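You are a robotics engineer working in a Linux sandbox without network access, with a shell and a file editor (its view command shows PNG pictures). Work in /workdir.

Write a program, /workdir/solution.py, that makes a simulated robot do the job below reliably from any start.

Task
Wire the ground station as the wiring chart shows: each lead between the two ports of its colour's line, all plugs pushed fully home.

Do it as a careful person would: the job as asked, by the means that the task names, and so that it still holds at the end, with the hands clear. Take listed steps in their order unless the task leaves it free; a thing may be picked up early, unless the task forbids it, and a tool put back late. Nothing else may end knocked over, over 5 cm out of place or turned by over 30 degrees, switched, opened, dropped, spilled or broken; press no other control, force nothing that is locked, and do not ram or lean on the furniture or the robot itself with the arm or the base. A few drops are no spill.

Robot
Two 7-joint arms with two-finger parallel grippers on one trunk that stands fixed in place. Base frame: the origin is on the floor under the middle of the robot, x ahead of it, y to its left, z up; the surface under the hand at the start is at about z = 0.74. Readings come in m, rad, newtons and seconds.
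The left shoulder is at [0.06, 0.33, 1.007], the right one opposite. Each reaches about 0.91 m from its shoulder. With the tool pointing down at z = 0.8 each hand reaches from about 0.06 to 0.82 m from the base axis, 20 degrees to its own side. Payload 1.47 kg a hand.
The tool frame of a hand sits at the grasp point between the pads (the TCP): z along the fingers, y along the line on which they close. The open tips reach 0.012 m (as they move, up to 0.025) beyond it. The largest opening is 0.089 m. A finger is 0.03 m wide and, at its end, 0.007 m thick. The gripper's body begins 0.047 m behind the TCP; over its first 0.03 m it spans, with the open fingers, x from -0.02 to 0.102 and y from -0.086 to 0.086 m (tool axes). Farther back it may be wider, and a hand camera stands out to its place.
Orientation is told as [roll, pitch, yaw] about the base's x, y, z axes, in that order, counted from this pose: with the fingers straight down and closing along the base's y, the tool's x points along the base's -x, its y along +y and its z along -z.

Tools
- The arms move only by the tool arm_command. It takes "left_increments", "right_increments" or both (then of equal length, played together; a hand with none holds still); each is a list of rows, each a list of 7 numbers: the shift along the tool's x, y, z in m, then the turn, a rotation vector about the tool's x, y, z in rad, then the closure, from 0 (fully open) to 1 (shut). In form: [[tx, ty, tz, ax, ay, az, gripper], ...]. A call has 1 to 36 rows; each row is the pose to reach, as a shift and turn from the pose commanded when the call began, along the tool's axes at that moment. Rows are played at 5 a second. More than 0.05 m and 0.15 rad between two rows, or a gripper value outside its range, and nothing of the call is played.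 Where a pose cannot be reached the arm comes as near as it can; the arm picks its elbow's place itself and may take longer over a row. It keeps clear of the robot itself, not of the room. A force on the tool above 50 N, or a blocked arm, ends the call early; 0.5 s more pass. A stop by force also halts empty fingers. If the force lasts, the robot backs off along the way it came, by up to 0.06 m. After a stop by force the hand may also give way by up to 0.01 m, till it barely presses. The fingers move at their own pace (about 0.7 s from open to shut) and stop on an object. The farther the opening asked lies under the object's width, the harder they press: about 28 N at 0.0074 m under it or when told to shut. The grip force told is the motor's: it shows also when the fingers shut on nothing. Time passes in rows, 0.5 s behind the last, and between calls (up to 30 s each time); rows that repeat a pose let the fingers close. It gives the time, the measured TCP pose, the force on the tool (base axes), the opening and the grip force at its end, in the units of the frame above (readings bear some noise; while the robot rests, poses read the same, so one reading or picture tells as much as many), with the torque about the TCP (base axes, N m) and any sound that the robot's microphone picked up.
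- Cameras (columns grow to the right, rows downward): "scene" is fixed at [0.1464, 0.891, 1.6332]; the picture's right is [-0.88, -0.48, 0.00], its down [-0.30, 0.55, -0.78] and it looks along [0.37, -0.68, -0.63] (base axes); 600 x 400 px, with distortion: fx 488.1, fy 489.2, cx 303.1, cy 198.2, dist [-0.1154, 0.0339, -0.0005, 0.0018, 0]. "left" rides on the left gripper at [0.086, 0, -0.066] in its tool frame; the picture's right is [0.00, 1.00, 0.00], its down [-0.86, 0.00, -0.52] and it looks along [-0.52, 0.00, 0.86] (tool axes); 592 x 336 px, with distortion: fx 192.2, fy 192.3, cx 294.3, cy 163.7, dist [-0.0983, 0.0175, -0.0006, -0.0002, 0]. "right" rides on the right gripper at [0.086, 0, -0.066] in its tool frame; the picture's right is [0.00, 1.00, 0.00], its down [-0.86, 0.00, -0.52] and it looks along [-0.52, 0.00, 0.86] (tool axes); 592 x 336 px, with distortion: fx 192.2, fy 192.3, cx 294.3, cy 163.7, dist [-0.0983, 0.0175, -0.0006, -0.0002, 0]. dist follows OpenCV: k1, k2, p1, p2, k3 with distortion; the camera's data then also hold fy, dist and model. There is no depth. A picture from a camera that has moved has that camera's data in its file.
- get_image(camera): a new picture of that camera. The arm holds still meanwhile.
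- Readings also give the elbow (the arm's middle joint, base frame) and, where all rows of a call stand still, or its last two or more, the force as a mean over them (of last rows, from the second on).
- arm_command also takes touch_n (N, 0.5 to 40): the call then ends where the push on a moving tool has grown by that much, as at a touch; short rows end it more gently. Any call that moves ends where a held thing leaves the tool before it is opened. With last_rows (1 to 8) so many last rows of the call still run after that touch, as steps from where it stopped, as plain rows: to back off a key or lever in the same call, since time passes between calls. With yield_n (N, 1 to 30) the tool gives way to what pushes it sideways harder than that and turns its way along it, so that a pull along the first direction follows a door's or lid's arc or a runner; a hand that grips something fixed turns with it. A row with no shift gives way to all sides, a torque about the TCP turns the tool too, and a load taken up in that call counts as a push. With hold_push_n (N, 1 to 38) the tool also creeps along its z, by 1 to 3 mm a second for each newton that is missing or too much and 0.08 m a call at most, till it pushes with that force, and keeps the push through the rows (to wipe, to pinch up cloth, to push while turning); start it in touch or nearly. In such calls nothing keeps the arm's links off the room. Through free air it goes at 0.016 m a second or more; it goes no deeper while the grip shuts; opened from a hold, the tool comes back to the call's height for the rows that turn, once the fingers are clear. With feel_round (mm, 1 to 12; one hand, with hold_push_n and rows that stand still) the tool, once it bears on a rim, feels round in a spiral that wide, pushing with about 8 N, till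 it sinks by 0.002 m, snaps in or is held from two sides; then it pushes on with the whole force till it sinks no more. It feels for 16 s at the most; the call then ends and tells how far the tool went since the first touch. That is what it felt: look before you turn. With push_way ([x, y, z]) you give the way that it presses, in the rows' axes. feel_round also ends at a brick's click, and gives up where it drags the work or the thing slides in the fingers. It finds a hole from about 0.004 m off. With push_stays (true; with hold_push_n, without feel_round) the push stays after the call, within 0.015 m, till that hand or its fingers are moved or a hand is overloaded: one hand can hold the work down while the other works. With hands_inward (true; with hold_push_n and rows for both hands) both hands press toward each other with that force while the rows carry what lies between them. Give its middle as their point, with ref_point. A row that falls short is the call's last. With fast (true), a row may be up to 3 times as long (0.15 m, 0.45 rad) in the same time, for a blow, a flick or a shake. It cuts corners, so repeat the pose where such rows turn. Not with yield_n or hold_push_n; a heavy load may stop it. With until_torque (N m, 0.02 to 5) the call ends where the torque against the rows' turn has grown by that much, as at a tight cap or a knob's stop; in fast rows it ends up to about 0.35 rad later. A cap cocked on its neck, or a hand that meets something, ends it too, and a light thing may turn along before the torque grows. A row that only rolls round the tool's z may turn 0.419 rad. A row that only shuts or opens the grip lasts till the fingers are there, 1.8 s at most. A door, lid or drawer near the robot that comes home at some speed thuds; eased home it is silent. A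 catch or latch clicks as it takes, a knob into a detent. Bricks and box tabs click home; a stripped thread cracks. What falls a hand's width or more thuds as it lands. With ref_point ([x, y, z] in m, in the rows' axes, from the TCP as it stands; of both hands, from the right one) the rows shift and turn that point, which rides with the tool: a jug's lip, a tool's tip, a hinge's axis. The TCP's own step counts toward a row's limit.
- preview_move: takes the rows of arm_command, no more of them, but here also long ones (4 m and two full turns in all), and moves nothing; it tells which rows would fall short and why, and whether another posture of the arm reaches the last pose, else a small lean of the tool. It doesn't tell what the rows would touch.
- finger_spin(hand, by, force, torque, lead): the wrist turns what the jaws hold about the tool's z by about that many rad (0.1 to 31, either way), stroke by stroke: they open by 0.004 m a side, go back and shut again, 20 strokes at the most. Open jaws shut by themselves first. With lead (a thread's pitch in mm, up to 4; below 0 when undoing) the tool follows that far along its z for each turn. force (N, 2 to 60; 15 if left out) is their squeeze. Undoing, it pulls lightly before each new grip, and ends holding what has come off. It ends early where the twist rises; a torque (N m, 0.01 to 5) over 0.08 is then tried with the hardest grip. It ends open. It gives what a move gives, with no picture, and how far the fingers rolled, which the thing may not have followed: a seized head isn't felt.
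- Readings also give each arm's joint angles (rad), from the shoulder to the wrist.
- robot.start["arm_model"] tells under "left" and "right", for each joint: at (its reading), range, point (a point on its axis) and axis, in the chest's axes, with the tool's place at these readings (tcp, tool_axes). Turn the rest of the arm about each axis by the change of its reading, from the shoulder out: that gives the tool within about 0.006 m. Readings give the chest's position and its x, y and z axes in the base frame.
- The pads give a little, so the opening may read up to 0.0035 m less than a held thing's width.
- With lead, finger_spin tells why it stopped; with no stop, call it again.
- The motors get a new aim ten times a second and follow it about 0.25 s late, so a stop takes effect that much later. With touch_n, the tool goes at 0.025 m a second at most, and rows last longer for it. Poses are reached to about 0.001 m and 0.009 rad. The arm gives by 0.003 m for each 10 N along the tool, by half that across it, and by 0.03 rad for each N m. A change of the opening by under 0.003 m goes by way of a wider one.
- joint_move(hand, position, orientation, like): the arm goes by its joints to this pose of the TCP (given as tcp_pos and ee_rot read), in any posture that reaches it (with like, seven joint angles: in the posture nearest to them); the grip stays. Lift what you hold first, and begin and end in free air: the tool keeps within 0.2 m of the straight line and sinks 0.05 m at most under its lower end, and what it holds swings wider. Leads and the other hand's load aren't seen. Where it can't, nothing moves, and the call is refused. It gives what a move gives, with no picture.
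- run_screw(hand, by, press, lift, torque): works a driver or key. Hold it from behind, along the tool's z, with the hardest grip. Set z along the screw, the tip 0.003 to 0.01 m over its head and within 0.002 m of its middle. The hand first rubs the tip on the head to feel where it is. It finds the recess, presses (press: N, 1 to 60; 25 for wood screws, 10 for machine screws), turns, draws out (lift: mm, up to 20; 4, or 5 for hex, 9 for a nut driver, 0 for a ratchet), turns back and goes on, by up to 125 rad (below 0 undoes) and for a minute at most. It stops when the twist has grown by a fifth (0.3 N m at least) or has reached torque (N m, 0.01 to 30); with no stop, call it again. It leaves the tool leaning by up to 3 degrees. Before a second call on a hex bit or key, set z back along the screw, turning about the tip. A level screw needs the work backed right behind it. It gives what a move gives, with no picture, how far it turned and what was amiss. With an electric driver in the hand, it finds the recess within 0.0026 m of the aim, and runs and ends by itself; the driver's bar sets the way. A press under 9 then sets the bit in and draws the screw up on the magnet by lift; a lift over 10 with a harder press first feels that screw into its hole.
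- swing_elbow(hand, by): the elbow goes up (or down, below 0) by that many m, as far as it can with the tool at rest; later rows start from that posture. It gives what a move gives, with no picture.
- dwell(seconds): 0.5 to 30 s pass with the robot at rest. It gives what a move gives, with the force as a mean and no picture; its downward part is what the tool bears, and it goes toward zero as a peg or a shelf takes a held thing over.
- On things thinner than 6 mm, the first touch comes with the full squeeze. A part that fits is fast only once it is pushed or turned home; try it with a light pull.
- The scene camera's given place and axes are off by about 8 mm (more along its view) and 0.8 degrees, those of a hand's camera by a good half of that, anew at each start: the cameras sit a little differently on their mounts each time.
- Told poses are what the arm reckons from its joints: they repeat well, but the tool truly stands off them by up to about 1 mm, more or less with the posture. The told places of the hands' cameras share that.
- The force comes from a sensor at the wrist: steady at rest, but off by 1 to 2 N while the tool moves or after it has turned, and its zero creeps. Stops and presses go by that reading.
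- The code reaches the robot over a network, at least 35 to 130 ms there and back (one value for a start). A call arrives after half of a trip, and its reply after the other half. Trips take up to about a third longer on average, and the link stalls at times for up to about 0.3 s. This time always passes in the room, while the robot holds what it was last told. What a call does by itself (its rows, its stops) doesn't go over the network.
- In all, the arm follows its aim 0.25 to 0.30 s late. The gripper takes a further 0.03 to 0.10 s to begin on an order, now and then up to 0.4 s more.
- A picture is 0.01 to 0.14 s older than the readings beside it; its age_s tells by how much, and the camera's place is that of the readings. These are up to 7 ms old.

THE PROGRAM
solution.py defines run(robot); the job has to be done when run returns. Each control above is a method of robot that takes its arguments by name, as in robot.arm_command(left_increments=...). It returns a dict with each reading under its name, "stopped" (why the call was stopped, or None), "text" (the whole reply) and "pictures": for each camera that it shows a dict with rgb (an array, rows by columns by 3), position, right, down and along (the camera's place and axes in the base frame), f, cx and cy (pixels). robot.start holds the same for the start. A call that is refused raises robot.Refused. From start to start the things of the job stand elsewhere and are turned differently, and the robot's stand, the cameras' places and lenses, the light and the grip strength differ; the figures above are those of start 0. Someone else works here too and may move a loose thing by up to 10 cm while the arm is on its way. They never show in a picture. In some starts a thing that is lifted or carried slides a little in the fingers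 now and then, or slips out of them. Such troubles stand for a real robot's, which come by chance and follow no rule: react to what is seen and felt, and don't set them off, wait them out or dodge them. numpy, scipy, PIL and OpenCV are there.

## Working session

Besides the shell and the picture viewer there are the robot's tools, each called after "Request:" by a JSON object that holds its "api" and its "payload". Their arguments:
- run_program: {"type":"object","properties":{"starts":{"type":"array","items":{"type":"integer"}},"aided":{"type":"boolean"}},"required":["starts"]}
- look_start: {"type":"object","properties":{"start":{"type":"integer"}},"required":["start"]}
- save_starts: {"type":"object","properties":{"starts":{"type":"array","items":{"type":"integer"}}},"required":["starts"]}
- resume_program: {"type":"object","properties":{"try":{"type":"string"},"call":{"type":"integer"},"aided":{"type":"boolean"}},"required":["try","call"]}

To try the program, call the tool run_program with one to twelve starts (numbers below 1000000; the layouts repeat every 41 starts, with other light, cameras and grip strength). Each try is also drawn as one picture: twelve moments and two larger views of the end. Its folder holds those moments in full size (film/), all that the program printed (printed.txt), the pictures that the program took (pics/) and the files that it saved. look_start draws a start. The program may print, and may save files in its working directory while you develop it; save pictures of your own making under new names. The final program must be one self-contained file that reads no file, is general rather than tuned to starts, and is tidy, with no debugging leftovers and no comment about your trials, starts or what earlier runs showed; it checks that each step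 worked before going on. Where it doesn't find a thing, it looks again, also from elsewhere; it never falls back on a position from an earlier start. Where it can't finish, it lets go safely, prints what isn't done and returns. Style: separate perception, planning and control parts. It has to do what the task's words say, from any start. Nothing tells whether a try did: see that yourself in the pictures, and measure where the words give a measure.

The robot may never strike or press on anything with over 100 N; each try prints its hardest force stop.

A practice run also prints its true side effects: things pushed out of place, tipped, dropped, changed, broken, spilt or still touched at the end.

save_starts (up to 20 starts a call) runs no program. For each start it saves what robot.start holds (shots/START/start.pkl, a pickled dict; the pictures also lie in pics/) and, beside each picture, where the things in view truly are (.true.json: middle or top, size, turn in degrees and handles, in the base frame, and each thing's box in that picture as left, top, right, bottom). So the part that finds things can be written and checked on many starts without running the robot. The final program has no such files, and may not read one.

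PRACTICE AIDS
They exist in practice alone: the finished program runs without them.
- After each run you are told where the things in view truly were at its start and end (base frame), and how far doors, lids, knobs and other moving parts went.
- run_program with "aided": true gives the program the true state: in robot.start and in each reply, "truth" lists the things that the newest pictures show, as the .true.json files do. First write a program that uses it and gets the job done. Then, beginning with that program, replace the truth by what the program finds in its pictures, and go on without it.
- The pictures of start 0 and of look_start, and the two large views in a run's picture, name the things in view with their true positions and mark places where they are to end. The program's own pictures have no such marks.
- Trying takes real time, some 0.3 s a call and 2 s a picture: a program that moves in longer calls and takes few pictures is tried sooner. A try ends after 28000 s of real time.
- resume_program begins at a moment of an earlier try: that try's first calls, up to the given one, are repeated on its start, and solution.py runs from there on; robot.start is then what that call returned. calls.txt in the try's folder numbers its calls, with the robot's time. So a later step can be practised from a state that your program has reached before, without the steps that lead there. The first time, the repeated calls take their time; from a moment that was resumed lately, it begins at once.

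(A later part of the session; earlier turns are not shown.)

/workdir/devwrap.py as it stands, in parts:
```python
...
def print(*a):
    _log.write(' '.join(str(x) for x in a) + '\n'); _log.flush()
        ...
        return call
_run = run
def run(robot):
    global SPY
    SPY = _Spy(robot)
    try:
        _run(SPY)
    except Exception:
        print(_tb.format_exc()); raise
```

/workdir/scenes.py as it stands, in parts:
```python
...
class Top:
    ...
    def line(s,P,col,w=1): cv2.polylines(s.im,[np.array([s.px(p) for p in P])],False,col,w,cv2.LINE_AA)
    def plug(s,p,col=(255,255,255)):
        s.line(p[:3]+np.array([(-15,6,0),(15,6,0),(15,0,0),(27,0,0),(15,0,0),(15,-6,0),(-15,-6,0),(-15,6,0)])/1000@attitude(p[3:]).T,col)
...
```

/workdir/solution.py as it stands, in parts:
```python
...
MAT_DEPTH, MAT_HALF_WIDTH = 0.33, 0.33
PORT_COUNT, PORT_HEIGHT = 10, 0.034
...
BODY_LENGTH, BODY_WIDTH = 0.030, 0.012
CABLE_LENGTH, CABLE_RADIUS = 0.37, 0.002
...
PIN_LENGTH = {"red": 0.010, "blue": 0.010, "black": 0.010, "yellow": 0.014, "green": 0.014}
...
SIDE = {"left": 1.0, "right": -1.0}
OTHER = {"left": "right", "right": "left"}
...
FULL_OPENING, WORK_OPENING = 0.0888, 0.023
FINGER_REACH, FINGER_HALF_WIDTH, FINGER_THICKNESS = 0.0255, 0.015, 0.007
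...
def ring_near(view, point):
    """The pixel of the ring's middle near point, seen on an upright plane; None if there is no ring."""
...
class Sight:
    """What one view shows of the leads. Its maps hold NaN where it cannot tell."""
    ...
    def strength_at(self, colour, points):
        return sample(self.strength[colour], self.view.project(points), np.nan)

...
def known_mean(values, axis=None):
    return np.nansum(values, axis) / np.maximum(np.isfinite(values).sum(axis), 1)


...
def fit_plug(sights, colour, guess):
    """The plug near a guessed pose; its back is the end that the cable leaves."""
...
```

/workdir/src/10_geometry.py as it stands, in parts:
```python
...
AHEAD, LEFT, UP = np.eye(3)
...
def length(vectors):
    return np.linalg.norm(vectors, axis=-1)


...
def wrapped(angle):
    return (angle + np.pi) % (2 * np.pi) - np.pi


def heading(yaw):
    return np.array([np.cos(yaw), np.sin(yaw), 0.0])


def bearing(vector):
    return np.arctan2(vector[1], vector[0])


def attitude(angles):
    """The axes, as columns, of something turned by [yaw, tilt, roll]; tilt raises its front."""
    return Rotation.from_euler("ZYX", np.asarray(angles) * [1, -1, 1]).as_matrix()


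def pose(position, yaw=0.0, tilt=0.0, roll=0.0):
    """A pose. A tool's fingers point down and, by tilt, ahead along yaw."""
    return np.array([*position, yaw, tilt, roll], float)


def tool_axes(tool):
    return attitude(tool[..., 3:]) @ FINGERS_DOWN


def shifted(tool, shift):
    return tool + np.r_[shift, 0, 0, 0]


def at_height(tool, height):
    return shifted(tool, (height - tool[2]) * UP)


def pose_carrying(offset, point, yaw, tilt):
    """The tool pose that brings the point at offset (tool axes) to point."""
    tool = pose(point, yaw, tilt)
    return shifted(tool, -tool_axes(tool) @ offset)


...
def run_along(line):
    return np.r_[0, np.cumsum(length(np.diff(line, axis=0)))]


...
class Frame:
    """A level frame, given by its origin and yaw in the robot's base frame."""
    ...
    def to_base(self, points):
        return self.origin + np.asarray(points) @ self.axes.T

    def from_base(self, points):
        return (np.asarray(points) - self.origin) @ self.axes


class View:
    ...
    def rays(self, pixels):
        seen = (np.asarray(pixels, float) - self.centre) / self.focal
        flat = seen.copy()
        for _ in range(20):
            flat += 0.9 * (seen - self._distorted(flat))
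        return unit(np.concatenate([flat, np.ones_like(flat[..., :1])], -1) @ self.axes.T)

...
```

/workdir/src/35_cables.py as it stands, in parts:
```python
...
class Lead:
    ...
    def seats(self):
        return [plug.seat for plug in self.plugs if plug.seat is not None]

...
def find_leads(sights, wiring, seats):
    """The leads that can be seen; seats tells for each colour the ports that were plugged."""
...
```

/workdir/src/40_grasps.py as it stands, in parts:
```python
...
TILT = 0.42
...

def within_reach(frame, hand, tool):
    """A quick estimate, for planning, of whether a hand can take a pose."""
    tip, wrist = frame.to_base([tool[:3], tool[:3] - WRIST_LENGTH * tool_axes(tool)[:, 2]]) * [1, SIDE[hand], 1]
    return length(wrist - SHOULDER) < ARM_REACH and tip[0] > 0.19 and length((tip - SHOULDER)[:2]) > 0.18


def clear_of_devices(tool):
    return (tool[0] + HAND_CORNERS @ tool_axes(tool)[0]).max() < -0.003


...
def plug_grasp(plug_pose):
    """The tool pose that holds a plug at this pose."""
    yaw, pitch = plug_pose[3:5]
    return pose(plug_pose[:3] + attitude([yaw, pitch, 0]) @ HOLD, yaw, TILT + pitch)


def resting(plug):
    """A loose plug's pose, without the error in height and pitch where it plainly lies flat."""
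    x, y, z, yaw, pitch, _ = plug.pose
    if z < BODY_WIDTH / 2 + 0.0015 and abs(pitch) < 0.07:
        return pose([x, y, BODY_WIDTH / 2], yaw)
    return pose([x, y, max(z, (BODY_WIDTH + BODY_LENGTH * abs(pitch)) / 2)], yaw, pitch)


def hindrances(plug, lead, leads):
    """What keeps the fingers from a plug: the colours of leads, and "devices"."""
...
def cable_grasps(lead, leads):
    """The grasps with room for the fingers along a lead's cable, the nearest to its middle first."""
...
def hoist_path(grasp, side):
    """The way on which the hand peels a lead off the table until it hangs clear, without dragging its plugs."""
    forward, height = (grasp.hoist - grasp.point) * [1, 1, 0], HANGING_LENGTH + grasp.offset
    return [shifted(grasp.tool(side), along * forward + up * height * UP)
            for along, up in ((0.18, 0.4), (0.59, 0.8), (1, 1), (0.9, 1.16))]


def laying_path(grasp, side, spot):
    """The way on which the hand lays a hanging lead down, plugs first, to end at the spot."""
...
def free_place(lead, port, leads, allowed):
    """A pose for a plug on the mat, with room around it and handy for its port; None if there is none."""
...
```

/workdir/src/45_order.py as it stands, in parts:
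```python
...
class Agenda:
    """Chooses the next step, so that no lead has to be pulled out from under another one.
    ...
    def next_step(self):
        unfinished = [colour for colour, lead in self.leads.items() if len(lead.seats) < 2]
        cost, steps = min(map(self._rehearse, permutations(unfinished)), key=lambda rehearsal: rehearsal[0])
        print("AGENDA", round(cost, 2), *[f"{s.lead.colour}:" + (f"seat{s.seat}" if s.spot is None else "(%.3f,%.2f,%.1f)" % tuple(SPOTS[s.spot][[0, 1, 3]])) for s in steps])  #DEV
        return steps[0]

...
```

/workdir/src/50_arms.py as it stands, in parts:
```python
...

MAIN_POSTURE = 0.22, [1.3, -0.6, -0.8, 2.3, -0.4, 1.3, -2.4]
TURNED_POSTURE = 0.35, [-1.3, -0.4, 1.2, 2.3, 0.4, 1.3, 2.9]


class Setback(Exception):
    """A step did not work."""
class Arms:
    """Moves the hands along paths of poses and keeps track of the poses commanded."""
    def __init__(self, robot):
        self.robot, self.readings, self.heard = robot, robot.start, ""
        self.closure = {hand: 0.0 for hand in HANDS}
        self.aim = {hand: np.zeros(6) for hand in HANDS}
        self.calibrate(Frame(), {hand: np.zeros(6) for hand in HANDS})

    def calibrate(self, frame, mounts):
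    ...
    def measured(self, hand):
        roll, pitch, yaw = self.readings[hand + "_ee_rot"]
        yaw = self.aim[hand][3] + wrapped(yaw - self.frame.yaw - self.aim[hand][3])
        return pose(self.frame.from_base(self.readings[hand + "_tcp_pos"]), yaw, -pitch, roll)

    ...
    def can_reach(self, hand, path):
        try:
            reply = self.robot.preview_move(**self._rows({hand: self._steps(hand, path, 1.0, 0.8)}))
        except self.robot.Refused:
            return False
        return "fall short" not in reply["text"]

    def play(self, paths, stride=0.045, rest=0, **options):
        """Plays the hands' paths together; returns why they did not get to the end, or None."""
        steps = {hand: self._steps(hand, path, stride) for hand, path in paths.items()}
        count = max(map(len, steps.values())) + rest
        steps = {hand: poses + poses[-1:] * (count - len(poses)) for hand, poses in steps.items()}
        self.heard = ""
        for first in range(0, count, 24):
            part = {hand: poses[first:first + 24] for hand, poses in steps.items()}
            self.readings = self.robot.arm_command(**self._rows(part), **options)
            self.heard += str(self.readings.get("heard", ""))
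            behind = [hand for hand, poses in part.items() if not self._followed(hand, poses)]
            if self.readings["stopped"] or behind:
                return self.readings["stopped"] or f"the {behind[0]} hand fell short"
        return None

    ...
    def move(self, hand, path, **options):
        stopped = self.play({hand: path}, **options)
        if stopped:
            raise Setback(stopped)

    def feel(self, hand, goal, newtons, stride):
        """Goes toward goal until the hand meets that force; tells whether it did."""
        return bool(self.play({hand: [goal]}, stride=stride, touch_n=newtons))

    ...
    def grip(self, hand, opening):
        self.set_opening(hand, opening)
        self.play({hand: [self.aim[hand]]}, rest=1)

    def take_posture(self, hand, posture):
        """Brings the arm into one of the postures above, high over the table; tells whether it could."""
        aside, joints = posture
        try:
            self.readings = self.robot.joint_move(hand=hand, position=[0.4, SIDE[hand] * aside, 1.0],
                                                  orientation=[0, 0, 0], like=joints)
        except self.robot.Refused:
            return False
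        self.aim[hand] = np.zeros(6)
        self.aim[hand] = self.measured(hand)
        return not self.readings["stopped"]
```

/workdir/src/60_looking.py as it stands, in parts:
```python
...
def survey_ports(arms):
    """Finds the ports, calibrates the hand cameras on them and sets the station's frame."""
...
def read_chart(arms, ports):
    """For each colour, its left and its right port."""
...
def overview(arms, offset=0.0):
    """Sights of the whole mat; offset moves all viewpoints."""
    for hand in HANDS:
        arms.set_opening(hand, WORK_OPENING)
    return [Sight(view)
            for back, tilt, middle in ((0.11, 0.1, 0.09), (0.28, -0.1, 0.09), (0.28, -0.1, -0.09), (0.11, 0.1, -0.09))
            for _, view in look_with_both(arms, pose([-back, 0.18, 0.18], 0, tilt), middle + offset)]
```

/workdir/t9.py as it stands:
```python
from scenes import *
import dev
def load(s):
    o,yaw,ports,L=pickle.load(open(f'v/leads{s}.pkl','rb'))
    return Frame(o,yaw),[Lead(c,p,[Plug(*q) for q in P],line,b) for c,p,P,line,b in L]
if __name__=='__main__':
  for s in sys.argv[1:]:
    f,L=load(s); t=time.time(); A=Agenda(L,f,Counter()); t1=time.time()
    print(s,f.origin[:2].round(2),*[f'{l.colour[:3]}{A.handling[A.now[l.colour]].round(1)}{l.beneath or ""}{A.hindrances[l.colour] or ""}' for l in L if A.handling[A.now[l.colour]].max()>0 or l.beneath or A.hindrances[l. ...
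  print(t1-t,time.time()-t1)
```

```bash
cd /workdir && python3 - <<'E'
s=open('src/50_arms.py').read()
s=s.replace('''MAIN_POSTURE = 0.22, [1.3, -0.6, -0.8, 2.3, -0.4, 1.3, -2.4]
TURNED_POSTURE = 0.35, [-1.3, -0.4, 1.2, 2.3, 0.4, 1.3, 2.9]
''','''POSTURES = {"main": ([0.40, 0.22, 1.0], [1.3, -0.6, -0.8, 2.3, -0.4, 1.3, -2.4]),
            "turned": ([0.40, 0.35, 1.0], [-1.3, -0.4, 1.2, 2.3, 0.4, 1.3, 2.9]),
            "parked": ([0.33, 0.52, 1.05], [1.3, -0.6, -0.8, 2.3, -0.4, 1.3, -2.4])}
TRAVEL_HEIGHT = 0.25
''').replace('''        self.aim = {hand: np.zeros(6) for hand in HANDS}
''','''        self.aim = {hand: np.zeros(6) for hand in HANDS}
        self.posture = dict.fromkeys(HANDS)
''').replace('''        self.heard = ""
        for first''','''        self.heard = ""
        self.posture.update(dict.fromkeys(paths))
        for first''')
a=s.index('    def take_posture')
s=s[:a]+'''    def settle(self, hand, path, stride):
        """Follows a path through free air; later moves make up for what the hand is off at its end."""
        self.move(hand, path, stride=stride, rest=2)
        self.aim[hand] = self.measured(hand)

    def rise(self, hands):
        low = [hand for hand in hands if self.aim[hand][2] < TRAVEL_HEIGHT - 0.01]
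        if low:
            self.play({hand: [at_height(self.aim[hand], TRAVEL_HEIGHT)] for hand in low})

    def take_posture(self, hand, posture):
        """Brings an empty hand's arm into one of the postures; tells whether it could."""
        if self.posture[hand] != posture:
            self.rise([hand])
            (x, y, z), joints = POSTURES[posture]
            try:
                self.readings = self.robot.joint_move(hand=hand, position=[x, SIDE[hand] * y, z],
                                                      orientation=[0, 0, 0], like=joints)
            except self.robot.Refused as refusal:
                print(f"The {hand} arm cannot take its {posture} posture: {refusal}")
                return False
            self.aim[hand] = np.zeros(6)
            self.aim[hand] = self.measured(hand)
            self.posture[hand] = None if self.readings["stopped"] else posture
        return self.posture[hand] == posture

    def come_home(self):
        for hand in sorted(HANDS, key=lambda hand: SIDE[hand] * self.aim[hand][1]):
            self.take_posture(hand, "main")

    def choose(self, options):
        """Makes ready for the first option (hand, path, ...) that is within reach, and returns it; or None."""
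        self.rise(HANDS)
        for posture, hand in product(("main", "turned"), dict.fromkeys(option[0] for option in options)):
            if self.take_posture(OTHER[hand], "parked") and self.take_posture(hand, posture):
                for option in options:
                    if option[0] == hand and self.can_reach(hand, option[1]):
                        return option
        return None
'''
open('src/50_arms.py','w').write(s)
s=open('src/60_looking.py').read()
s+='''

def look_closely(arms, hand, colour, plug):
    """The plug as it lies now, seen from three places near it."""
    sights = []
    for ahead, aside, up in ((0.03, 0.07, 0.115), (0.03, -0.07, 0.115), (-0.035, 0, 0.075)):
        place = Frame(plug.pose[:3], plug.pose[3]).to_base([ahead, SIDE[hand] * aside, up])
        tool = pose(np.minimum(place, [-0.06, 1, 1]), plug.pose[3], TILT)
        while not clear_of_devices(shifted(tool, 0.01 * AHEAD)):
            tool = shifted(tool, -0.005 * AHEAD)
        arms.play({hand: [tool]}, rest=2)
        sights.append(Sight(arms.look(hand)))
    seen = fit_plug(sights, colour, plug.pose)
    print("CLOSE", colour, plug.pose, round(plug.likeness, 2), seen.pose, round(seen.likeness, 2))  #DEV
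    if seen.likeness < 0.6 * plug.likeness or length(seen.tail - plug.tail) > 0.008:
        raise Setback(f"the {colour} plug is no longer where it was seen")
    return seen


def confirm_cable(arms, hand, lead, point):
    """Checks from where the hand is that the cable still runs through point as it did."""
    near = lead.line[length(lead.line - point) < 0.06]
    around = 0.002 * np.array(list(product((-1, 0, 1), repeat=3)))
    strengths = Sight(arms.look(hand)).strength_at(lead.colour, near[:, None] + around).max(1)
    print("CONFIRM", lead.colour, np.isfinite(strengths).mean(), known_mean(strengths.clip(0, 0.6)) / 0.6)  #DEV
    if np.isfinite(strengths).any() and known_mean(strengths.clip(0, 0.6)) < 0.4:
        raise Setback(f"the {lead.colour} lead is no longer where it was seen")
'''
open('src/60_looking.py','w').write(s)
E
cat > src/70_handling.py <<'E'
# ============================================================================ control: handling

PLUG_WIDTHS, CABLE_WIDTHS = (0.0105, 0.0135), (0.0015, 0.0052)
PROBE_FORCE, SEATING_FORCE = 6, 17
PROBE_OFFSETS = 0.002 * np.array([(0, 0, 0), (0, 0, 1), (0, 0, -1), (0, 1, 0), (0, -1, 0), (0, 0, 2), (0, 0, -2),
                                  (0, 1, 1), (0, -1, 1), (0, 1, -1), (0, -1, -1)])


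def holds(arms, hand, widths):
    return widths[0] < arms.width(hand) < widths[1]


def take_hold(arms, hand, tool, widths, overshoot):
    """Feels the way down to a grasp, or a little beyond it, and shuts the fingers on something of that width."""
    arms.move(hand, [shifted(tool, 0.045 * UP), shifted(tool, 0.017 * UP)], stride=0.025)
    if arms.feel(hand, shifted(tool, -overshoot * UP), 3, 0.0025):
        if arms.aim[hand][2] > tool[2] + 0.0025:
            raise Setback("a finger came down on something")
        arms.move(hand, [shifted(arms.aim[hand], 0.0008 * UP)])
    arms.grip(hand, 0)
    if not holds(arms, hand, widths):
        width = arms.width(hand)
        arms.grip(hand, WORK_OPENING)
        raise Setback(f"the fingers shut to {width * 1000:.1f} mm")


def carry(arms, hand, path, widths, stride):
    arms.move(hand, path, stride=stride, rest=1)
    if not holds(arms, hand, widths):
        raise Setback("the lead slipped out of the fingers")


def let_go(arms, hand):
    arms.grip(hand, WORK_OPENING)
    arms.play({hand: [shifted(arms.aim[hand], 0.05 * UP - 0.02 * np.sin(arms.aim[hand][4]) * heading(arms.aim[hand][3]))]},
              stride=0.02)


def set_down(arms, hand):
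    """Lowers whatever the hand holds onto the table, away from the devices, and lets go."""
    if arms.width(hand) > CABLE_WIDTHS[0]:
        tool = arms.aim[hand]
        back = np.clip(tool[0] - 0.6 * tool[2], min(tool[0], 0.03 - MAT_DEPTH), -0.11) - tool[0]
        arms.play({hand: [shifted(tool, min(0, -0.09 - tool[0]) * AHEAD), at_height(shifted(tool, back * AHEAD), 0.05)]},
                  stride=0.02)
        arms.feel(hand, at_height(arms.aim[hand], 0.031), 3, 0.004)
    let_go(arms, hand)


def nearest_hands(arms, point):
    return sorted(HANDS, key=lambda hand: -SIDE[hand] * arms.frame.to_base(point)[1])


def shift_lead(arms, lead, leads, spot):
    """Lifts a lead by its cable, carries it hanging and lays it down at spot; False if that is beyond reach."""
    options = []
    for rank, hand in enumerate(nearest_hands(arms, (lead.line.mean(0) + spot[:3]) / 2)):
        for side in (SIDE[hand], -SIDE[hand]):
            paths = [(grasp, [shifted(grasp.tool(side), 0.07 * UP), grasp.tool(side)] + hoist_path(grasp, side)
                      + laying_path(grasp, side, spot)) for grasp in cable_grasps(lead, leads)]
            options += [(hand, path, grasp, grasp.cost + 0.15 * rank + 0.3 * (side != SIDE[hand])) for grasp, path in paths
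                        if clear_of_devices(path[1]) and all(within_reach(arms.frame, hand, tool, 0.015) for tool in path)][:7:3]
    choice = arms.choose(sorted(options, key=lambda option: option[3]))
    if not choice:
        return False
    hand, path, grasp, _ = choice
    print("SHIFT", lead.colour, hand, path[1], grasp.offset, spot)  #DEV
    arms.move(hand, path[:1], rest=2)
    confirm_cable(arms, hand, lead, grasp.point)
    take_hold(arms, hand, path[1], CABLE_WIDTHS, 0.006)
    carry(arms, hand, path[2:6], CABLE_WIDTHS, 0.02)
    SNAP(hand)  #DEV
    carry(arms, hand, path[6:8], CABLE_WIDTHS, 0.025)
    carry(arms, hand, path[8:-1], CABLE_WIDTHS, 0.02)
    arms.feel(hand, path[-1], 3, 0.004)
    let_go(arms, hand)
    return True


class HeldPlug:
    """A plug in a hand."""

    def __init__(self, arms, hand, colour, plug):
        self.arms, self.hand, self.colour = arms, hand, colour
        lying = resting(look_closely(arms, hand, colour, plug))
        take_hold(arms, hand, plug_grasp(lying), PLUG_WIDTHS, 0.0015)
        tool = arms.measured(hand)
        self.offset = (lying[:3] - tool[:3]) @ tool_axes(tool) * [1, 0, 1]
        self.tilt = tool[4] - lying[4]
        INHAND(self, "gripped")  #DEV

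    def tool_at(self, middle):
        return pose_carrying(self.offset, middle, 0, self.tilt)

    def bring(self, middle):
        """Carries the plug over everything on the table, to end heading for the ports."""
        start, goal = self.arms.aim[self.hand], self.tool_at(middle)
        above = at_height(shifted(goal, min(0, -0.085 - goal[0]) * AHEAD), 0.095)
        carry(self.arms, self.hand, [at_height(shifted(start, min(0, -0.085 - start[0]) * AHEAD), 0.095), above, goal],
              PLUG_WIDTHS, 0.022)

    def insert(self, port):
        """Finds the hole by touch and pushes the plug in; returns the gap that is left, None if it did not enter."""
        arms, hand, pin = self.arms, self.hand, PIN_LENGTH[self.colour]
        home = self.tool_at(port - BODY_LENGTH / 2 * AHEAD)
        self.bring(port - 0.055 * AHEAD)
        INHAND(self, "brought", port)  #DEV
        for offset in PROBE_OFFSETS:
            start = shifted(home, offset - (pin + 0.005) * AHEAD)
            arms.settle(hand, [start], 0.01)
            arms.move(hand, [start])
            for force, depth in ((PROBE_FORCE, 0.002), (SEATING_FORCE, 0.012)):
                arms.feel(hand, shifted(home, offset + depth * AHEAD), force, 0.0014)
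                gap = home[0] - arms.measured(hand)[0]
                print("PUSH", offset * 1000, force, round(gap * 1000, 1), arms.heard)  #DEV
                if gap > pin - 0.001:
                    break
            if "snap" in arms.heard or gap < pin - 0.004:
                return gap
            if not holds(arms, hand, PLUG_WIDTHS):
                raise Setback("the plug slipped out of the fingers")
            arms.move(hand, [start], stride=0.005)
        return None


def press_home(arms, hand, port, gap=0.0):
    """Grips a plug that stands about gap out of its port and pushes it; returns how far it went in."""
    tool = plug_grasp(pose(port - (BODY_LENGTH / 2 + max(gap, 0.004)) * AHEAD - 0.003 * UP))
    take_hold(arms, hand, tool, PLUG_WIDTHS, 0)
    start = arms.measured(hand)[0]
    arms.feel(hand, shifted(arms.aim[hand], 0.02 * AHEAD), SEATING_FORCE, 0.0014)
    travel = arms.measured(hand)[0] - start
    print("PRESS", port, round(travel * 1000, 1), arms.heard)  #DEV
    let_go(arms, hand)
    return travel


def plug_options(arms, plug, goals):
    """The ways to take a plug to one of the goals, each a pair of a hand and the plug's place."""
    grasp = plug_grasp(resting(plug))
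    return [(hand, [shifted(grasp, 0.09 * UP), grasp, at_height(grasp, 0.095), at_height(end, 0.095), end], place)
            for hand, place in goals for end in [plug_grasp(pose(place))]
            if within_reach(arms.frame, hand, grasp, 0.015) and within_reach(arms.frame, hand, end, 0.015)]


def plug_in(arms, colour, plug, port):
    """Puts a loose plug in a port; False if no hand reaches both."""
    choice = arms.choose(plug_options(arms, plug, [(hand, port - 0.01 * AHEAD) for hand in
                                                   nearest_hands(arms, (plug.pose[:3] + port) / 2 + 0.1 * plug.pose[3] * LEFT)]))
    if not choice:
        return False
    hand = choice[0]
    gap = HeldPlug(arms, hand, colour, plug).insert(port)
    if gap is None:
        raise Setback(f"the {colour} plug did not go into its port")
    snapped = "snap" in arms.heard
    let_go(arms, hand)
    for _ in range(3):
        if snapped and gap < 0.002:
            break
        travel = press_home(arms, hand, port, gap)
        gap, snapped = gap - travel, travel < 0.001 or "snap" in arms.heard
    SEATED(arms, hand, colour, port)  #DEV
    return True


def free_plug(arms, lead, leads, plug, port):
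    """Moves a plug that cannot be taken straight to its port to a better place; False if there is no way."""
    place = free_place(lead, port, leads, lambda place: any(
        within_reach(arms.frame, hand, plug_grasp(place)) and within_reach(arms.frame, hand, plug_grasp(pose(port)))
        for hand in HANDS))
    if place is None:
        return False
    options = []
    for grasp in cable_grasps(lead, leads)[::-1]:
        rest = CABLE_LENGTH / 2 - grasp.offset + 0.02
        if length(grasp.hoist - plug.tail) < 0.02 and len(options) < 8:
            for hand, side in product(nearest_hands(arms, grasp.point), (1, -1)):
                tool = grasp.tool(side)
                end = pose([place[0] - rest, place[1], FINGER_REACH + 0.004], tool[3] - bearing(plug.pose[:3] - grasp.point))
                path = [shifted(tool, 0.07 * UP), tool, shifted(tool, (0.03 + rest) * UP), shifted(end, (0.03 + rest) * UP),
                        shifted(end, 0.012 * UP), end]
                if all(clear_of_devices(tool) and within_reach(arms.frame, hand, tool, 0.015) for tool in path):
                    options.append((hand, path, grasp))
    choice = arms.choose(options)
    if not choice:
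        return False
    hand, path, grasp = choice
    print("FREE", lead.colour, hand, path[1], path[-1])  #DEV
    arms.move(hand, path[:1], rest=2)
    confirm_cable(arms, hand, lead, grasp.point)
    take_hold(arms, hand, path[1], CABLE_WIDTHS, 0.006)
    carry(arms, hand, path[2:-1], CABLE_WIDTHS, 0.02)
    arms.feel(hand, path[-1], 3, 0.004)
    let_go(arms, hand)
    return True
E
sed -i 's/^def within_reach(frame, hand, tool):/def within_reach(frame, hand, tool, leeway=0.0):/; s/    return length(wrist - SHOULDER) < ARM_REACH and tip\[0\] > 0.19 and length((tip - SHOULDER)\[:2\]) > 0.18/    return max(length(wrist - SHOULDER) - ARM_REACH, 0.19 - tip[0], 0.18 - length((tip - SHOULDER)[:2])) < leeway/' src/40_grasps.py
cat > src/80_job.py <<'E'
# ============================================================================ control: the job

MOST_ROUNDS = 45


class Job:
    """Looks, takes one step, and looks again, until all plugs are home."""

    def __init__(self, arms):
        self.arms = arms
        self.wiring = {}
        self.seats = {colour: set() for colour in COLOURS}
        self.pressed = set()
        self.toil = Counter()

    def work(self):
        self.arms.come_home()
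        self.wiring = read_chart(self.arms, survey_ports(self.arms))
        for number in range(MOST_ROUNDS):
            leads = self.look(number)
            if not self.undone():
                return
            try:
                if any(len(lead.seats) < 2 for lead in leads):
                    self.pressed.clear()
                    self.take_step(leads)
                else:
                    self.press_all()
            except Setback as setback:
                print(f"Setback: {setback}.")
                self.let_go()

    def undone(self):
        return [f"the {colour} lead's {side} plug is not " + ("pressed home" if seat in self.seats[colour] else "plugged in")
                for colour in COLOURS for seat, side in enumerate(HANDS) if (colour, seat) not in self.pressed]

    def let_go(self):
        for hand in HANDS:
            if self.arms.closure[hand] == 1:
                set_down(self.arms, hand)

    def look(self, number):
        """The leads as they lie; where one is not seen whole, it also looks from other places."""
        self.arms.come_home()
        sights = []
        for offset in np.array([0.0, 0.045]) - 0.015 * (number % 3):
            sights += overview(self.arms, offset)
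            leads = find_leads(sights, self.wiring, self.seats)
            SEEN(self, number, leads)  #DEV
            if sum(len(lead.plugs) for lead in leads) == PORT_COUNT:
                break
        for lead in leads:
            self.seats[lead.colour] = set(lead.seats)
        self.pressed = {(colour, seat) for colour, seat in self.pressed if seat in self.seats[colour]}
        return leads

    def take_step(self, leads):
        agenda = Agenda(leads, self.arms.frame, self.toil)
        for _ in range(8):
            step = agenda.next_step()
            colour = step.lead.colour
            if step.spot is not None:
                self.toil[colour, "shift"] += 0.15
                if shift_lead(self.arms, step.lead, leads, SPOTS[step.spot]):
                    self.toil[colour, "plug"] = 0
                    return
                agenda.bar(step)
                continue
            port = step.lead.ports[step.seat]
            self.toil[colour, "plug"] += 1
            if not hindrances(step.plug, step.lead, leads) and plug_in(self.arms, colour, step.plug, port):
                self.seats[colour].add(step.seat)
                self.toil[colour, "plug"] = 0
                return
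            if step.lead.seats and free_plug(self.arms, step.lead, leads, step.plug, port):
                return

    def press_all(self):
        """Presses each plug once more, since a tug on its cable may have drawn it out a little."""
        arms = self.arms
        ends = [(colour, seat) for colour in COLOURS for seat in self.seats[colour] if (colour, seat) not in self.pressed]
        hand = None
        for colour, seat in sorted(ends, key=lambda end: self.wiring[end[0]][end[1], 1]):
            port = self.wiring[colour][seat]
            tool = plug_grasp(pose(port - 0.015 * AHEAD))
            path = [shifted(tool, 0.05 * UP - 0.01 * AHEAD), tool]
            hands = nearest_hands(arms, port)
            if hand != hands[0] or not arms.can_reach(hand, path):
                if hand:
                    arms.play({hand: [shifted(arms.aim[hand], 0.04 * UP - 0.07 * AHEAD)]})
                path.insert(0, shifted(tool, 0.08 * UP - 0.07 * AHEAD))
                choice = arms.choose([(hand, path) for hand in hands])
                if not choice:
                    raise Setback("a port is beyond reach")
                hand = choice[0]
            arms.move(hand, path[:-1])
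            SEATED(arms, hand, colour, port)  #DEV
            if any(press_home(arms, hand, port) < 0.0015 for _ in range(3)):
                self.pressed.add((colour, seat))
            SEATED(arms, hand, colour, port)  #DEV


def run(robot):
    job = Job(Arms(robot))
    try:
        job.work()
    except (Setback, robot.Refused) as setback:
        print(f"Stopped: {setback}.")
    job.let_go()
    job.arms.come_home()
    print("Not done: " + "; ".join(job.undone()) + "." if job.undone() else "All leads are wired as the chart shows.")
E
python3 - <<'E'
s=open('/workdir/src/50_arms.py').read()
s=s.replace('''            self.play({hand: [at_height(self.aim[hand], TRAVEL_HEIGHT)] for hand in low})
''','''            self.play({hand: [at_height(self.aim[hand], max(self.aim[hand][2], 0.1)),
                              at_height(held_back(self.aim[hand], 0.11), TRAVEL_HEIGHT)] for hand in low})
''')
open('/workdir/src/50_arms.py','w').write(s)
s=open('/workdir/src/10_geometry.py').read()
s=s.replace('''def pose_carrying''','''def held_back(tool, distance):
    """The pose, drawn back if it is nearer to the ports than that."""
    return shifted(tool, min(0, -distance - tool[0]) * AHEAD)


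def pose_carrying''')
open('/workdir/src/10_geometry.py','w').write(s)
s=open('/workdir/src/70_handling.py').read()
s=s.replace('''        above = at_height(shifted(goal, min(0, -0.085 - goal[0]) * AHEAD), 0.095)
        carry(self.arms, self.hand, [at_height(shifted(start, min(0, -0.085 - start[0]) * AHEAD), 0.095), above, goal],
              PLUG_WIDTHS, 0.022)
''','''        aloft = [at_height(held_back(tool, 0.085), 0.095) for tool in (start, goal)]
        carry(self.arms, self.hand, aloft + [goal], PLUG_WIDTHS, 0.022)
''').replace("shifted(tool, min(0, -0.09 - tool[0]) * AHEAD)","held_back(tool, 0.09)")
open('/workdir/src/70_handling.py','w').write(s)
s=open('/workdir/devwrap.py').read()
s=s.replace('_run = run\n','''def _true(arms, colour=None):
    out = []
    for t in SPY.truth or []:
        if 'plug' in t['name'] and 'yaw' in t and colour in (None, t['name'].split()[0]):
            c = t['name'].split()[0]; a = [wrapped(np.radians(t['yaw'] + 90) - arms.frame.yaw), np.radians(t.get('tilt', 0) - 90), 0]
            out.append((c, pose(arms.frame.from_base(t['centre']) - attitude(a)[:, 0] * PIN_LENGTH[c] / 2, *a)))
    return out
def _nearest(arms, colour, p):
    T = [q for _, q in _true(arms, colour)]
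    return min(T, key=lambda q: length(q[:3] - p)) if T else None
def _f(v): return '[' + ' '.join('%.1f' % x for x in v) + ']'
def SNAP(hand): SPY.get_image(camera='scene')
def INHAND(held, tag, port=None):
    arms = held.arms; v = arms.look(held.hand); t = v.tool; p = t[:3] + tool_axes(t) @ held.offset; q = _nearest(arms, held.colour, p); ring = ''
    if port is not None:
        px = ring_near(v, port)
        if px is not None: r = v.rays(px); ring = 'ring' + _f((v.position + r * (port[0] - v.position[0]) / r[0] - port)[1:] * 1000)
    print('INHAND', held.colour, held.hand, tag, q is not None and _f((q[:3] - p) @ attitude([t[3], 0, 0]) * 1000) + _f(np.degrees([q[3] - t[3], q[4] - t[4] + held.tilt])), ring)
    print('held', [SPY.n, held.colour, tag, held.offset.tolist(), float(held.tilt)])
def SEATED(arms, hand, colour, port):
    arms.look(hand); q = _nearest(arms, colour, port)
    print('SEATED', SPY.n, colour, round(port[1], 3), q is not None and _f((q[:3] - port + 0.015 * AHEAD) * 1000) + _f(np.degrees(q[3:5])))
def SEEN(job, number, leads):
    print('ROUND', number, SPY.n, *[f'{l.colour}{l.seats}{len(l.loose)}/{run_along(l.line)[-1]:.2f}' + ''.join('<' + c[:3] for c in l.beneath) for l in leads])
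    _pickle.dump((job.arms.frame.origin, job.arms.frame.yaw, (SPY.n, dict(job.toil), {c: set(s) for c, s in job.seats.items()}), [(l.colour, l.ports, [(p.pose, p.likeness, p.seat) for p in l.plugs], l.line, l.beneath) for l in leads]), open(f'leads{number}.pkl', 'wb'))
_run = run
''').replace("print(_tb.format_exc()); raise","print(_tb.format_exc())")
open('/workdir/devwrap.py','w').write(s)
E
sed -i 's/^MOST_ROUNDS = 45/MOST_ROUNDS = 30/' src/80_job.py; ./build.sh devwrap.py && python3 -m pyflakes solution.py 2>&1 | head; python3 t9.py 3
```

```text
python3.13: No module named pyflakes
3 [ 0.63 -0.09] blu[100.   0.]
AGENDA 9.73 black:(-0.340,-0.22,0.0) red:seat0 yellow:(-0.315,-0.08,0.0) yellow:seat1 black:(-0.340,-0.12,0.4) green:(-0.285,-0.16,0.0) blue:(-0.340,0.26,0.0) green:seat0 blue:seat0 black:seat0
0.29898524284362793 0.28436875343322754
```

Request:
{"api": "run_program", "payload": {"starts": [0,3,4,2], "aided": true}}

```text
start 0: the program ran to its end; ended at 1055 s after 784 calls; force stops 0; side effects: none; picture: runs/013_start0/film.png
truly, at the start (base frame, m): red lead middle [0.386, -0.045, 0.744]; red plug middle [0.499, 0.007, 0.746], turned -76.0 degrees; red plug middle [0.509, -0.043, 0.746], turned -81.0 degrees; blue lead middle [0.464, -0.324, 0.742]; blue plug middle [0.551, -0.236, 0.746], turned -57.0 degrees; blue plug middle [0.579, -0.279, 0.746], turned -57.0 degrees; black lead middle [0.394, 0.113, 0.743]; black plug middle [0.506, 0.167, 0.746], turned -76.0 degrees; black plug middle [0.519, 0.116, 0.746], turned -76.0 degrees; yellow lead middle [0.467, -0.045, 0.743]; yellow plug middle [0.587, 0.001, 0.746], turned -81.0 degrees; yellow plug middle [0.592, -0.05, 0.746], turned -79.0 degrees; green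 lead middle [0.468, 0.249, 0.743]; green plug middle [0.592, 0.276, 0.746], turned -90.0 degrees; green plug middle [0.592, 0.224, 0.746], turned -90.0 degrees; signal booster middle [0.43, 0.454, 0.769], turned -90.0 degrees
truly, at the end (base frame, m): red lead middle [0.508, 0.121, 0.755]; red plug middle [0.625, 0.16, 0.774], turned -90.0 degrees; red plug middle [0.625, 0.086, 0.774], turned -90.0 degrees; blue lead middle [0.521, 0.161, 0.758]; blue plug middle [0.625, 0.28, 0.774], turned -90.0 degrees; blue plug middle [0.625, 0.042, 0.774], turned -90.0 degrees; black lead middle [0.524, -0.13, 0.762]; black plug middle [0.625, -0.002, 0.774], turned -90.0 degrees; black plug middle [0.625, -0.258, 0.774], turned -90.0 degrees; yellow lead middle [0.541, 0.083, 0.76]; yellow plug middle [0.627, 0.236, 0.774], turned -90.0 degrees; yellow plug middle [0.627, -0.07, 0.774], turned -90.0 degrees; green lead middle [0.506, -0.159, 0.755]; green plug middle [0.627, -0.114, 0.774], turned -90.0 degrees; green plug middle [0.627, -0.21, 0.774], turned -90.0 degrees; signal booster middle [0.43, 0.454, 0.769], turned -90.0 degrees

start 3: the program ran to its end; ended at 1537 s after 1121 calls; force stops 0; side effects: none; picture: runs/013_start3/film.png
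truly, at the start (base frame, m): red lead middle [0.417, -0.097, 0.743]; red plug middle [0.537, -0.064, 0.746], turned -87.0 degrees; red plug middle [0.54, -0.116, 0.746], turned -87.0 degrees; blue lead middle [0.432, -0.342, 0.743]; blue plug middle [0.556, -0.334, 0.746], turned -98.0 degrees; blue plug middle [0.548, -0.385, 0.746], turned -98.0 degrees; black lead middle [0.412, 0.012, 0.743]; black plug middle [0.535, 0.026, 0.746], turned -96.0 degrees; black plug middle [0.53, -0.026, 0.746], turned -96.0 degrees; yellow lead middle [0.349, -0.19, 0.742]; yellow plug middle [0.471, -0.158, 0.746], turned -87.0 degrees; yellow plug middle [0.474, -0.21, 0.746], turned -87.0 degrees; green lead middle [0.375, 0.182, 0.743]; green plug middle [0.496, 0.146, 0.746], turned -119.0 degrees; green plug middle [0.471, 0.1, 0.746], turned -119.0 degrees; signal booster middle [0.43, 0.354, 0.769], turned -90.0 degrees
truly, at the end (base frame, m): red lead middle [0.506, 0.026, 0.754]; red plug middle [0.625, 0.06, 0.774], turned -89.0 degrees; red plug middle [0.625, -0.014, 0.774], turned -90.0 degrees; blue lead middle [0.52, 0.061, 0.761]; blue plug middle [0.625, 0.18, 0.774], turned -89.0 degrees; blue plug middle [0.625, -0.058, 0.774], turned -90.0 degrees; black lead middle [0.539, -0.213, 0.768]; black plug middle [0.625, -0.102, 0.774], turned -90.0 degrees; black plug middle [0.625, -0.358, 0.773], turned 157.0 degrees; yellow lead middle [0.54, -0.017, 0.76]; yellow plug middle [0.627, 0.136, 0.774], turned -89.0 degrees; yellow plug middle [0.627, -0.17, 0.774], turned -90.0 degrees; green lead middle [0.508, -0.256, 0.756]; green plug middle [0.627, -0.214, 0.774], turned -90.0 degrees; green plug middle [0.627, -0.31, 0.774], turned -90.0 degrees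; signal booster middle [0.43, 0.354, 0.769], turned -90.0 degrees

start 4: the program ran to its end; ended at 1082 s after 842 calls; force stops 0; side effects: none; picture: runs/013_start4/film.png
truly, at the start (base frame, m): red lead middle [0.353, 0.039, 0.743]; red plug middle [0.466, 0.091, 0.746], turned -78.0 degrees; red plug middle [0.477, 0.04, 0.746], turned -78.0 degrees; blue lead middle [0.307, -0.191, 0.743]; blue plug middle [0.425, -0.15, 0.746], turned -83.0 degrees; blue plug middle [0.431, -0.202, 0.746], turned -83.0 degrees; black lead middle [0.411, 0.201, 0.743]; black plug middle [0.534, 0.186, 0.746], turned -109.0 degrees; black plug middle [0.517, 0.137, 0.746], turned -109.0 degrees; yellow lead middle [0.398, -0.099, 0.743]; yellow plug middle [0.517, -0.058, 0.746], turned -83.0 degrees; yellow plug middle [0.524, -0.11, 0.746], turned -83.0 degrees; green lead middle [0.413, 0.265, 0.743]; green plug middle [0.532, 0.307, 0.746], turned -82.0 degrees; green plug middle [0.539, 0.255, 0.746], turned -86.0 degrees; signal booster middle [0.38, 0.504, 0.769], turned -90.0 degrees
truly, at the end (base frame, m): red lead middle [0.455, 0.177, 0.755]; red plug middle [0.575, 0.21, 0.774], turned -90.0 degrees; red plug middle [0.575, 0.136, 0.774], turned -90.0 degrees; blue lead middle [0.471, 0.211, 0.768]; blue plug middle [0.575, 0.33, 0.774], turned -90.0 degrees; blue plug middle [0.575, 0.092, 0.774], turned -90.0 degrees; black lead middle [0.476, -0.082, 0.754]; black plug middle [0.575, 0.048, 0.774], turned -90.0 degrees; black plug middle [0.575, -0.208, 0.774], turned -91.0 degrees; yellow lead middle [0.491, 0.132, 0.762]; yellow plug middle [0.577, 0.286, 0.774], turned -90.0 degrees; yellow plug middle [0.577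, -0.02, 0.774], turned -90.0 degrees; green lead middle [0.456, -0.121, 0.757]; green plug middle [0.577, -0.064, 0.774], turned -90.0 degrees; green plug middle [0.577, -0.16, 0.774], turned -90.0 degrees; signal booster middle [0.38, 0.504, 0.769], turned -90.0 degrees

start 2: the program ran to its end; ended at 1234 s after 925 calls; force stops 0; side effects: none; picture: runs/013_start2/film.png
truly, at the start (base frame, m): red lead middle [0.312, 0.022, 0.743]; red plug middle [0.437, 0.02, 0.746], turned -103.0 degrees; red plug middle [0.425, -0.031, 0.746], turned -103.0 degrees; blue lead middle [0.308, -0.171, 0.744]; blue plug middle [0.429, -0.205, 0.746], turned -117.0 degrees; blue plug middle [0.402, -0.25, 0.746], turned -114.0 degrees; black lead middle [0.332, 0.159, 0.743]; black plug middle [0.456, 0.16, 0.746], turned -101.0 degrees; black plug middle [0.446, 0.109, 0.746], turned -101.0 degrees; yellow lead middle [0.316, -0.139, 0.744]; yellow plug middle [0.436, -0.1, 0.746], turned -86.0 degrees; yellow plug middle [0.442, -0.152, 0.746], turned -86.0 degrees; green lead middle [0.33, 0.259, 0.743]; green plug middle [0.455, 0.278, 0.746], turned -93.0 degrees; green plug middle [0.452, 0.226, 0.746], turned -93.0 degrees; wiring chart middle [0.777, 0.074, 0.903], turned -88.0 degrees
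truly, at the end (base frame, m): red lead middle [0.405, 0.127, 0.756]; red plug middle [0.525, 0.16, 0.774], turned -90.0 degrees; red plug middle [0.525, 0.086, 0.774], turned -90.0 degrees; blue lead middle [0.424, 0.165, 0.755]; blue plug middle [0.525, 0.28, 0.774], turned -90.0 degrees; blue plug middle [0.525, 0.042, 0.774], turned -89.0 degrees; black lead middle [0.424, -0.129, 0.76]; black plug middle [0.525, -0.002, 0.774], turned -90.0 degrees; black plug middle [0.525, -0.258, 0.774], turned -90.0 degrees; yellow lead middle [0.44, 0.083, 0.763]; yellow plug middle [0.527, 0.236, 0.774], turned -90.0 degrees; yellow plug middle [0.527, -0.07, 0.774], turned -90.0 degrees; green lead middle [0.408, -0.16, 0.754]; green plug middle [0.527, -0.114, 0.774], turned -90.0 degrees; green plug middle [0.527, -0.21, 0.774], turned -90.0 degrees; signal booster middle [0.33, 0.454, 0.769], turned -90.0 degrees
```

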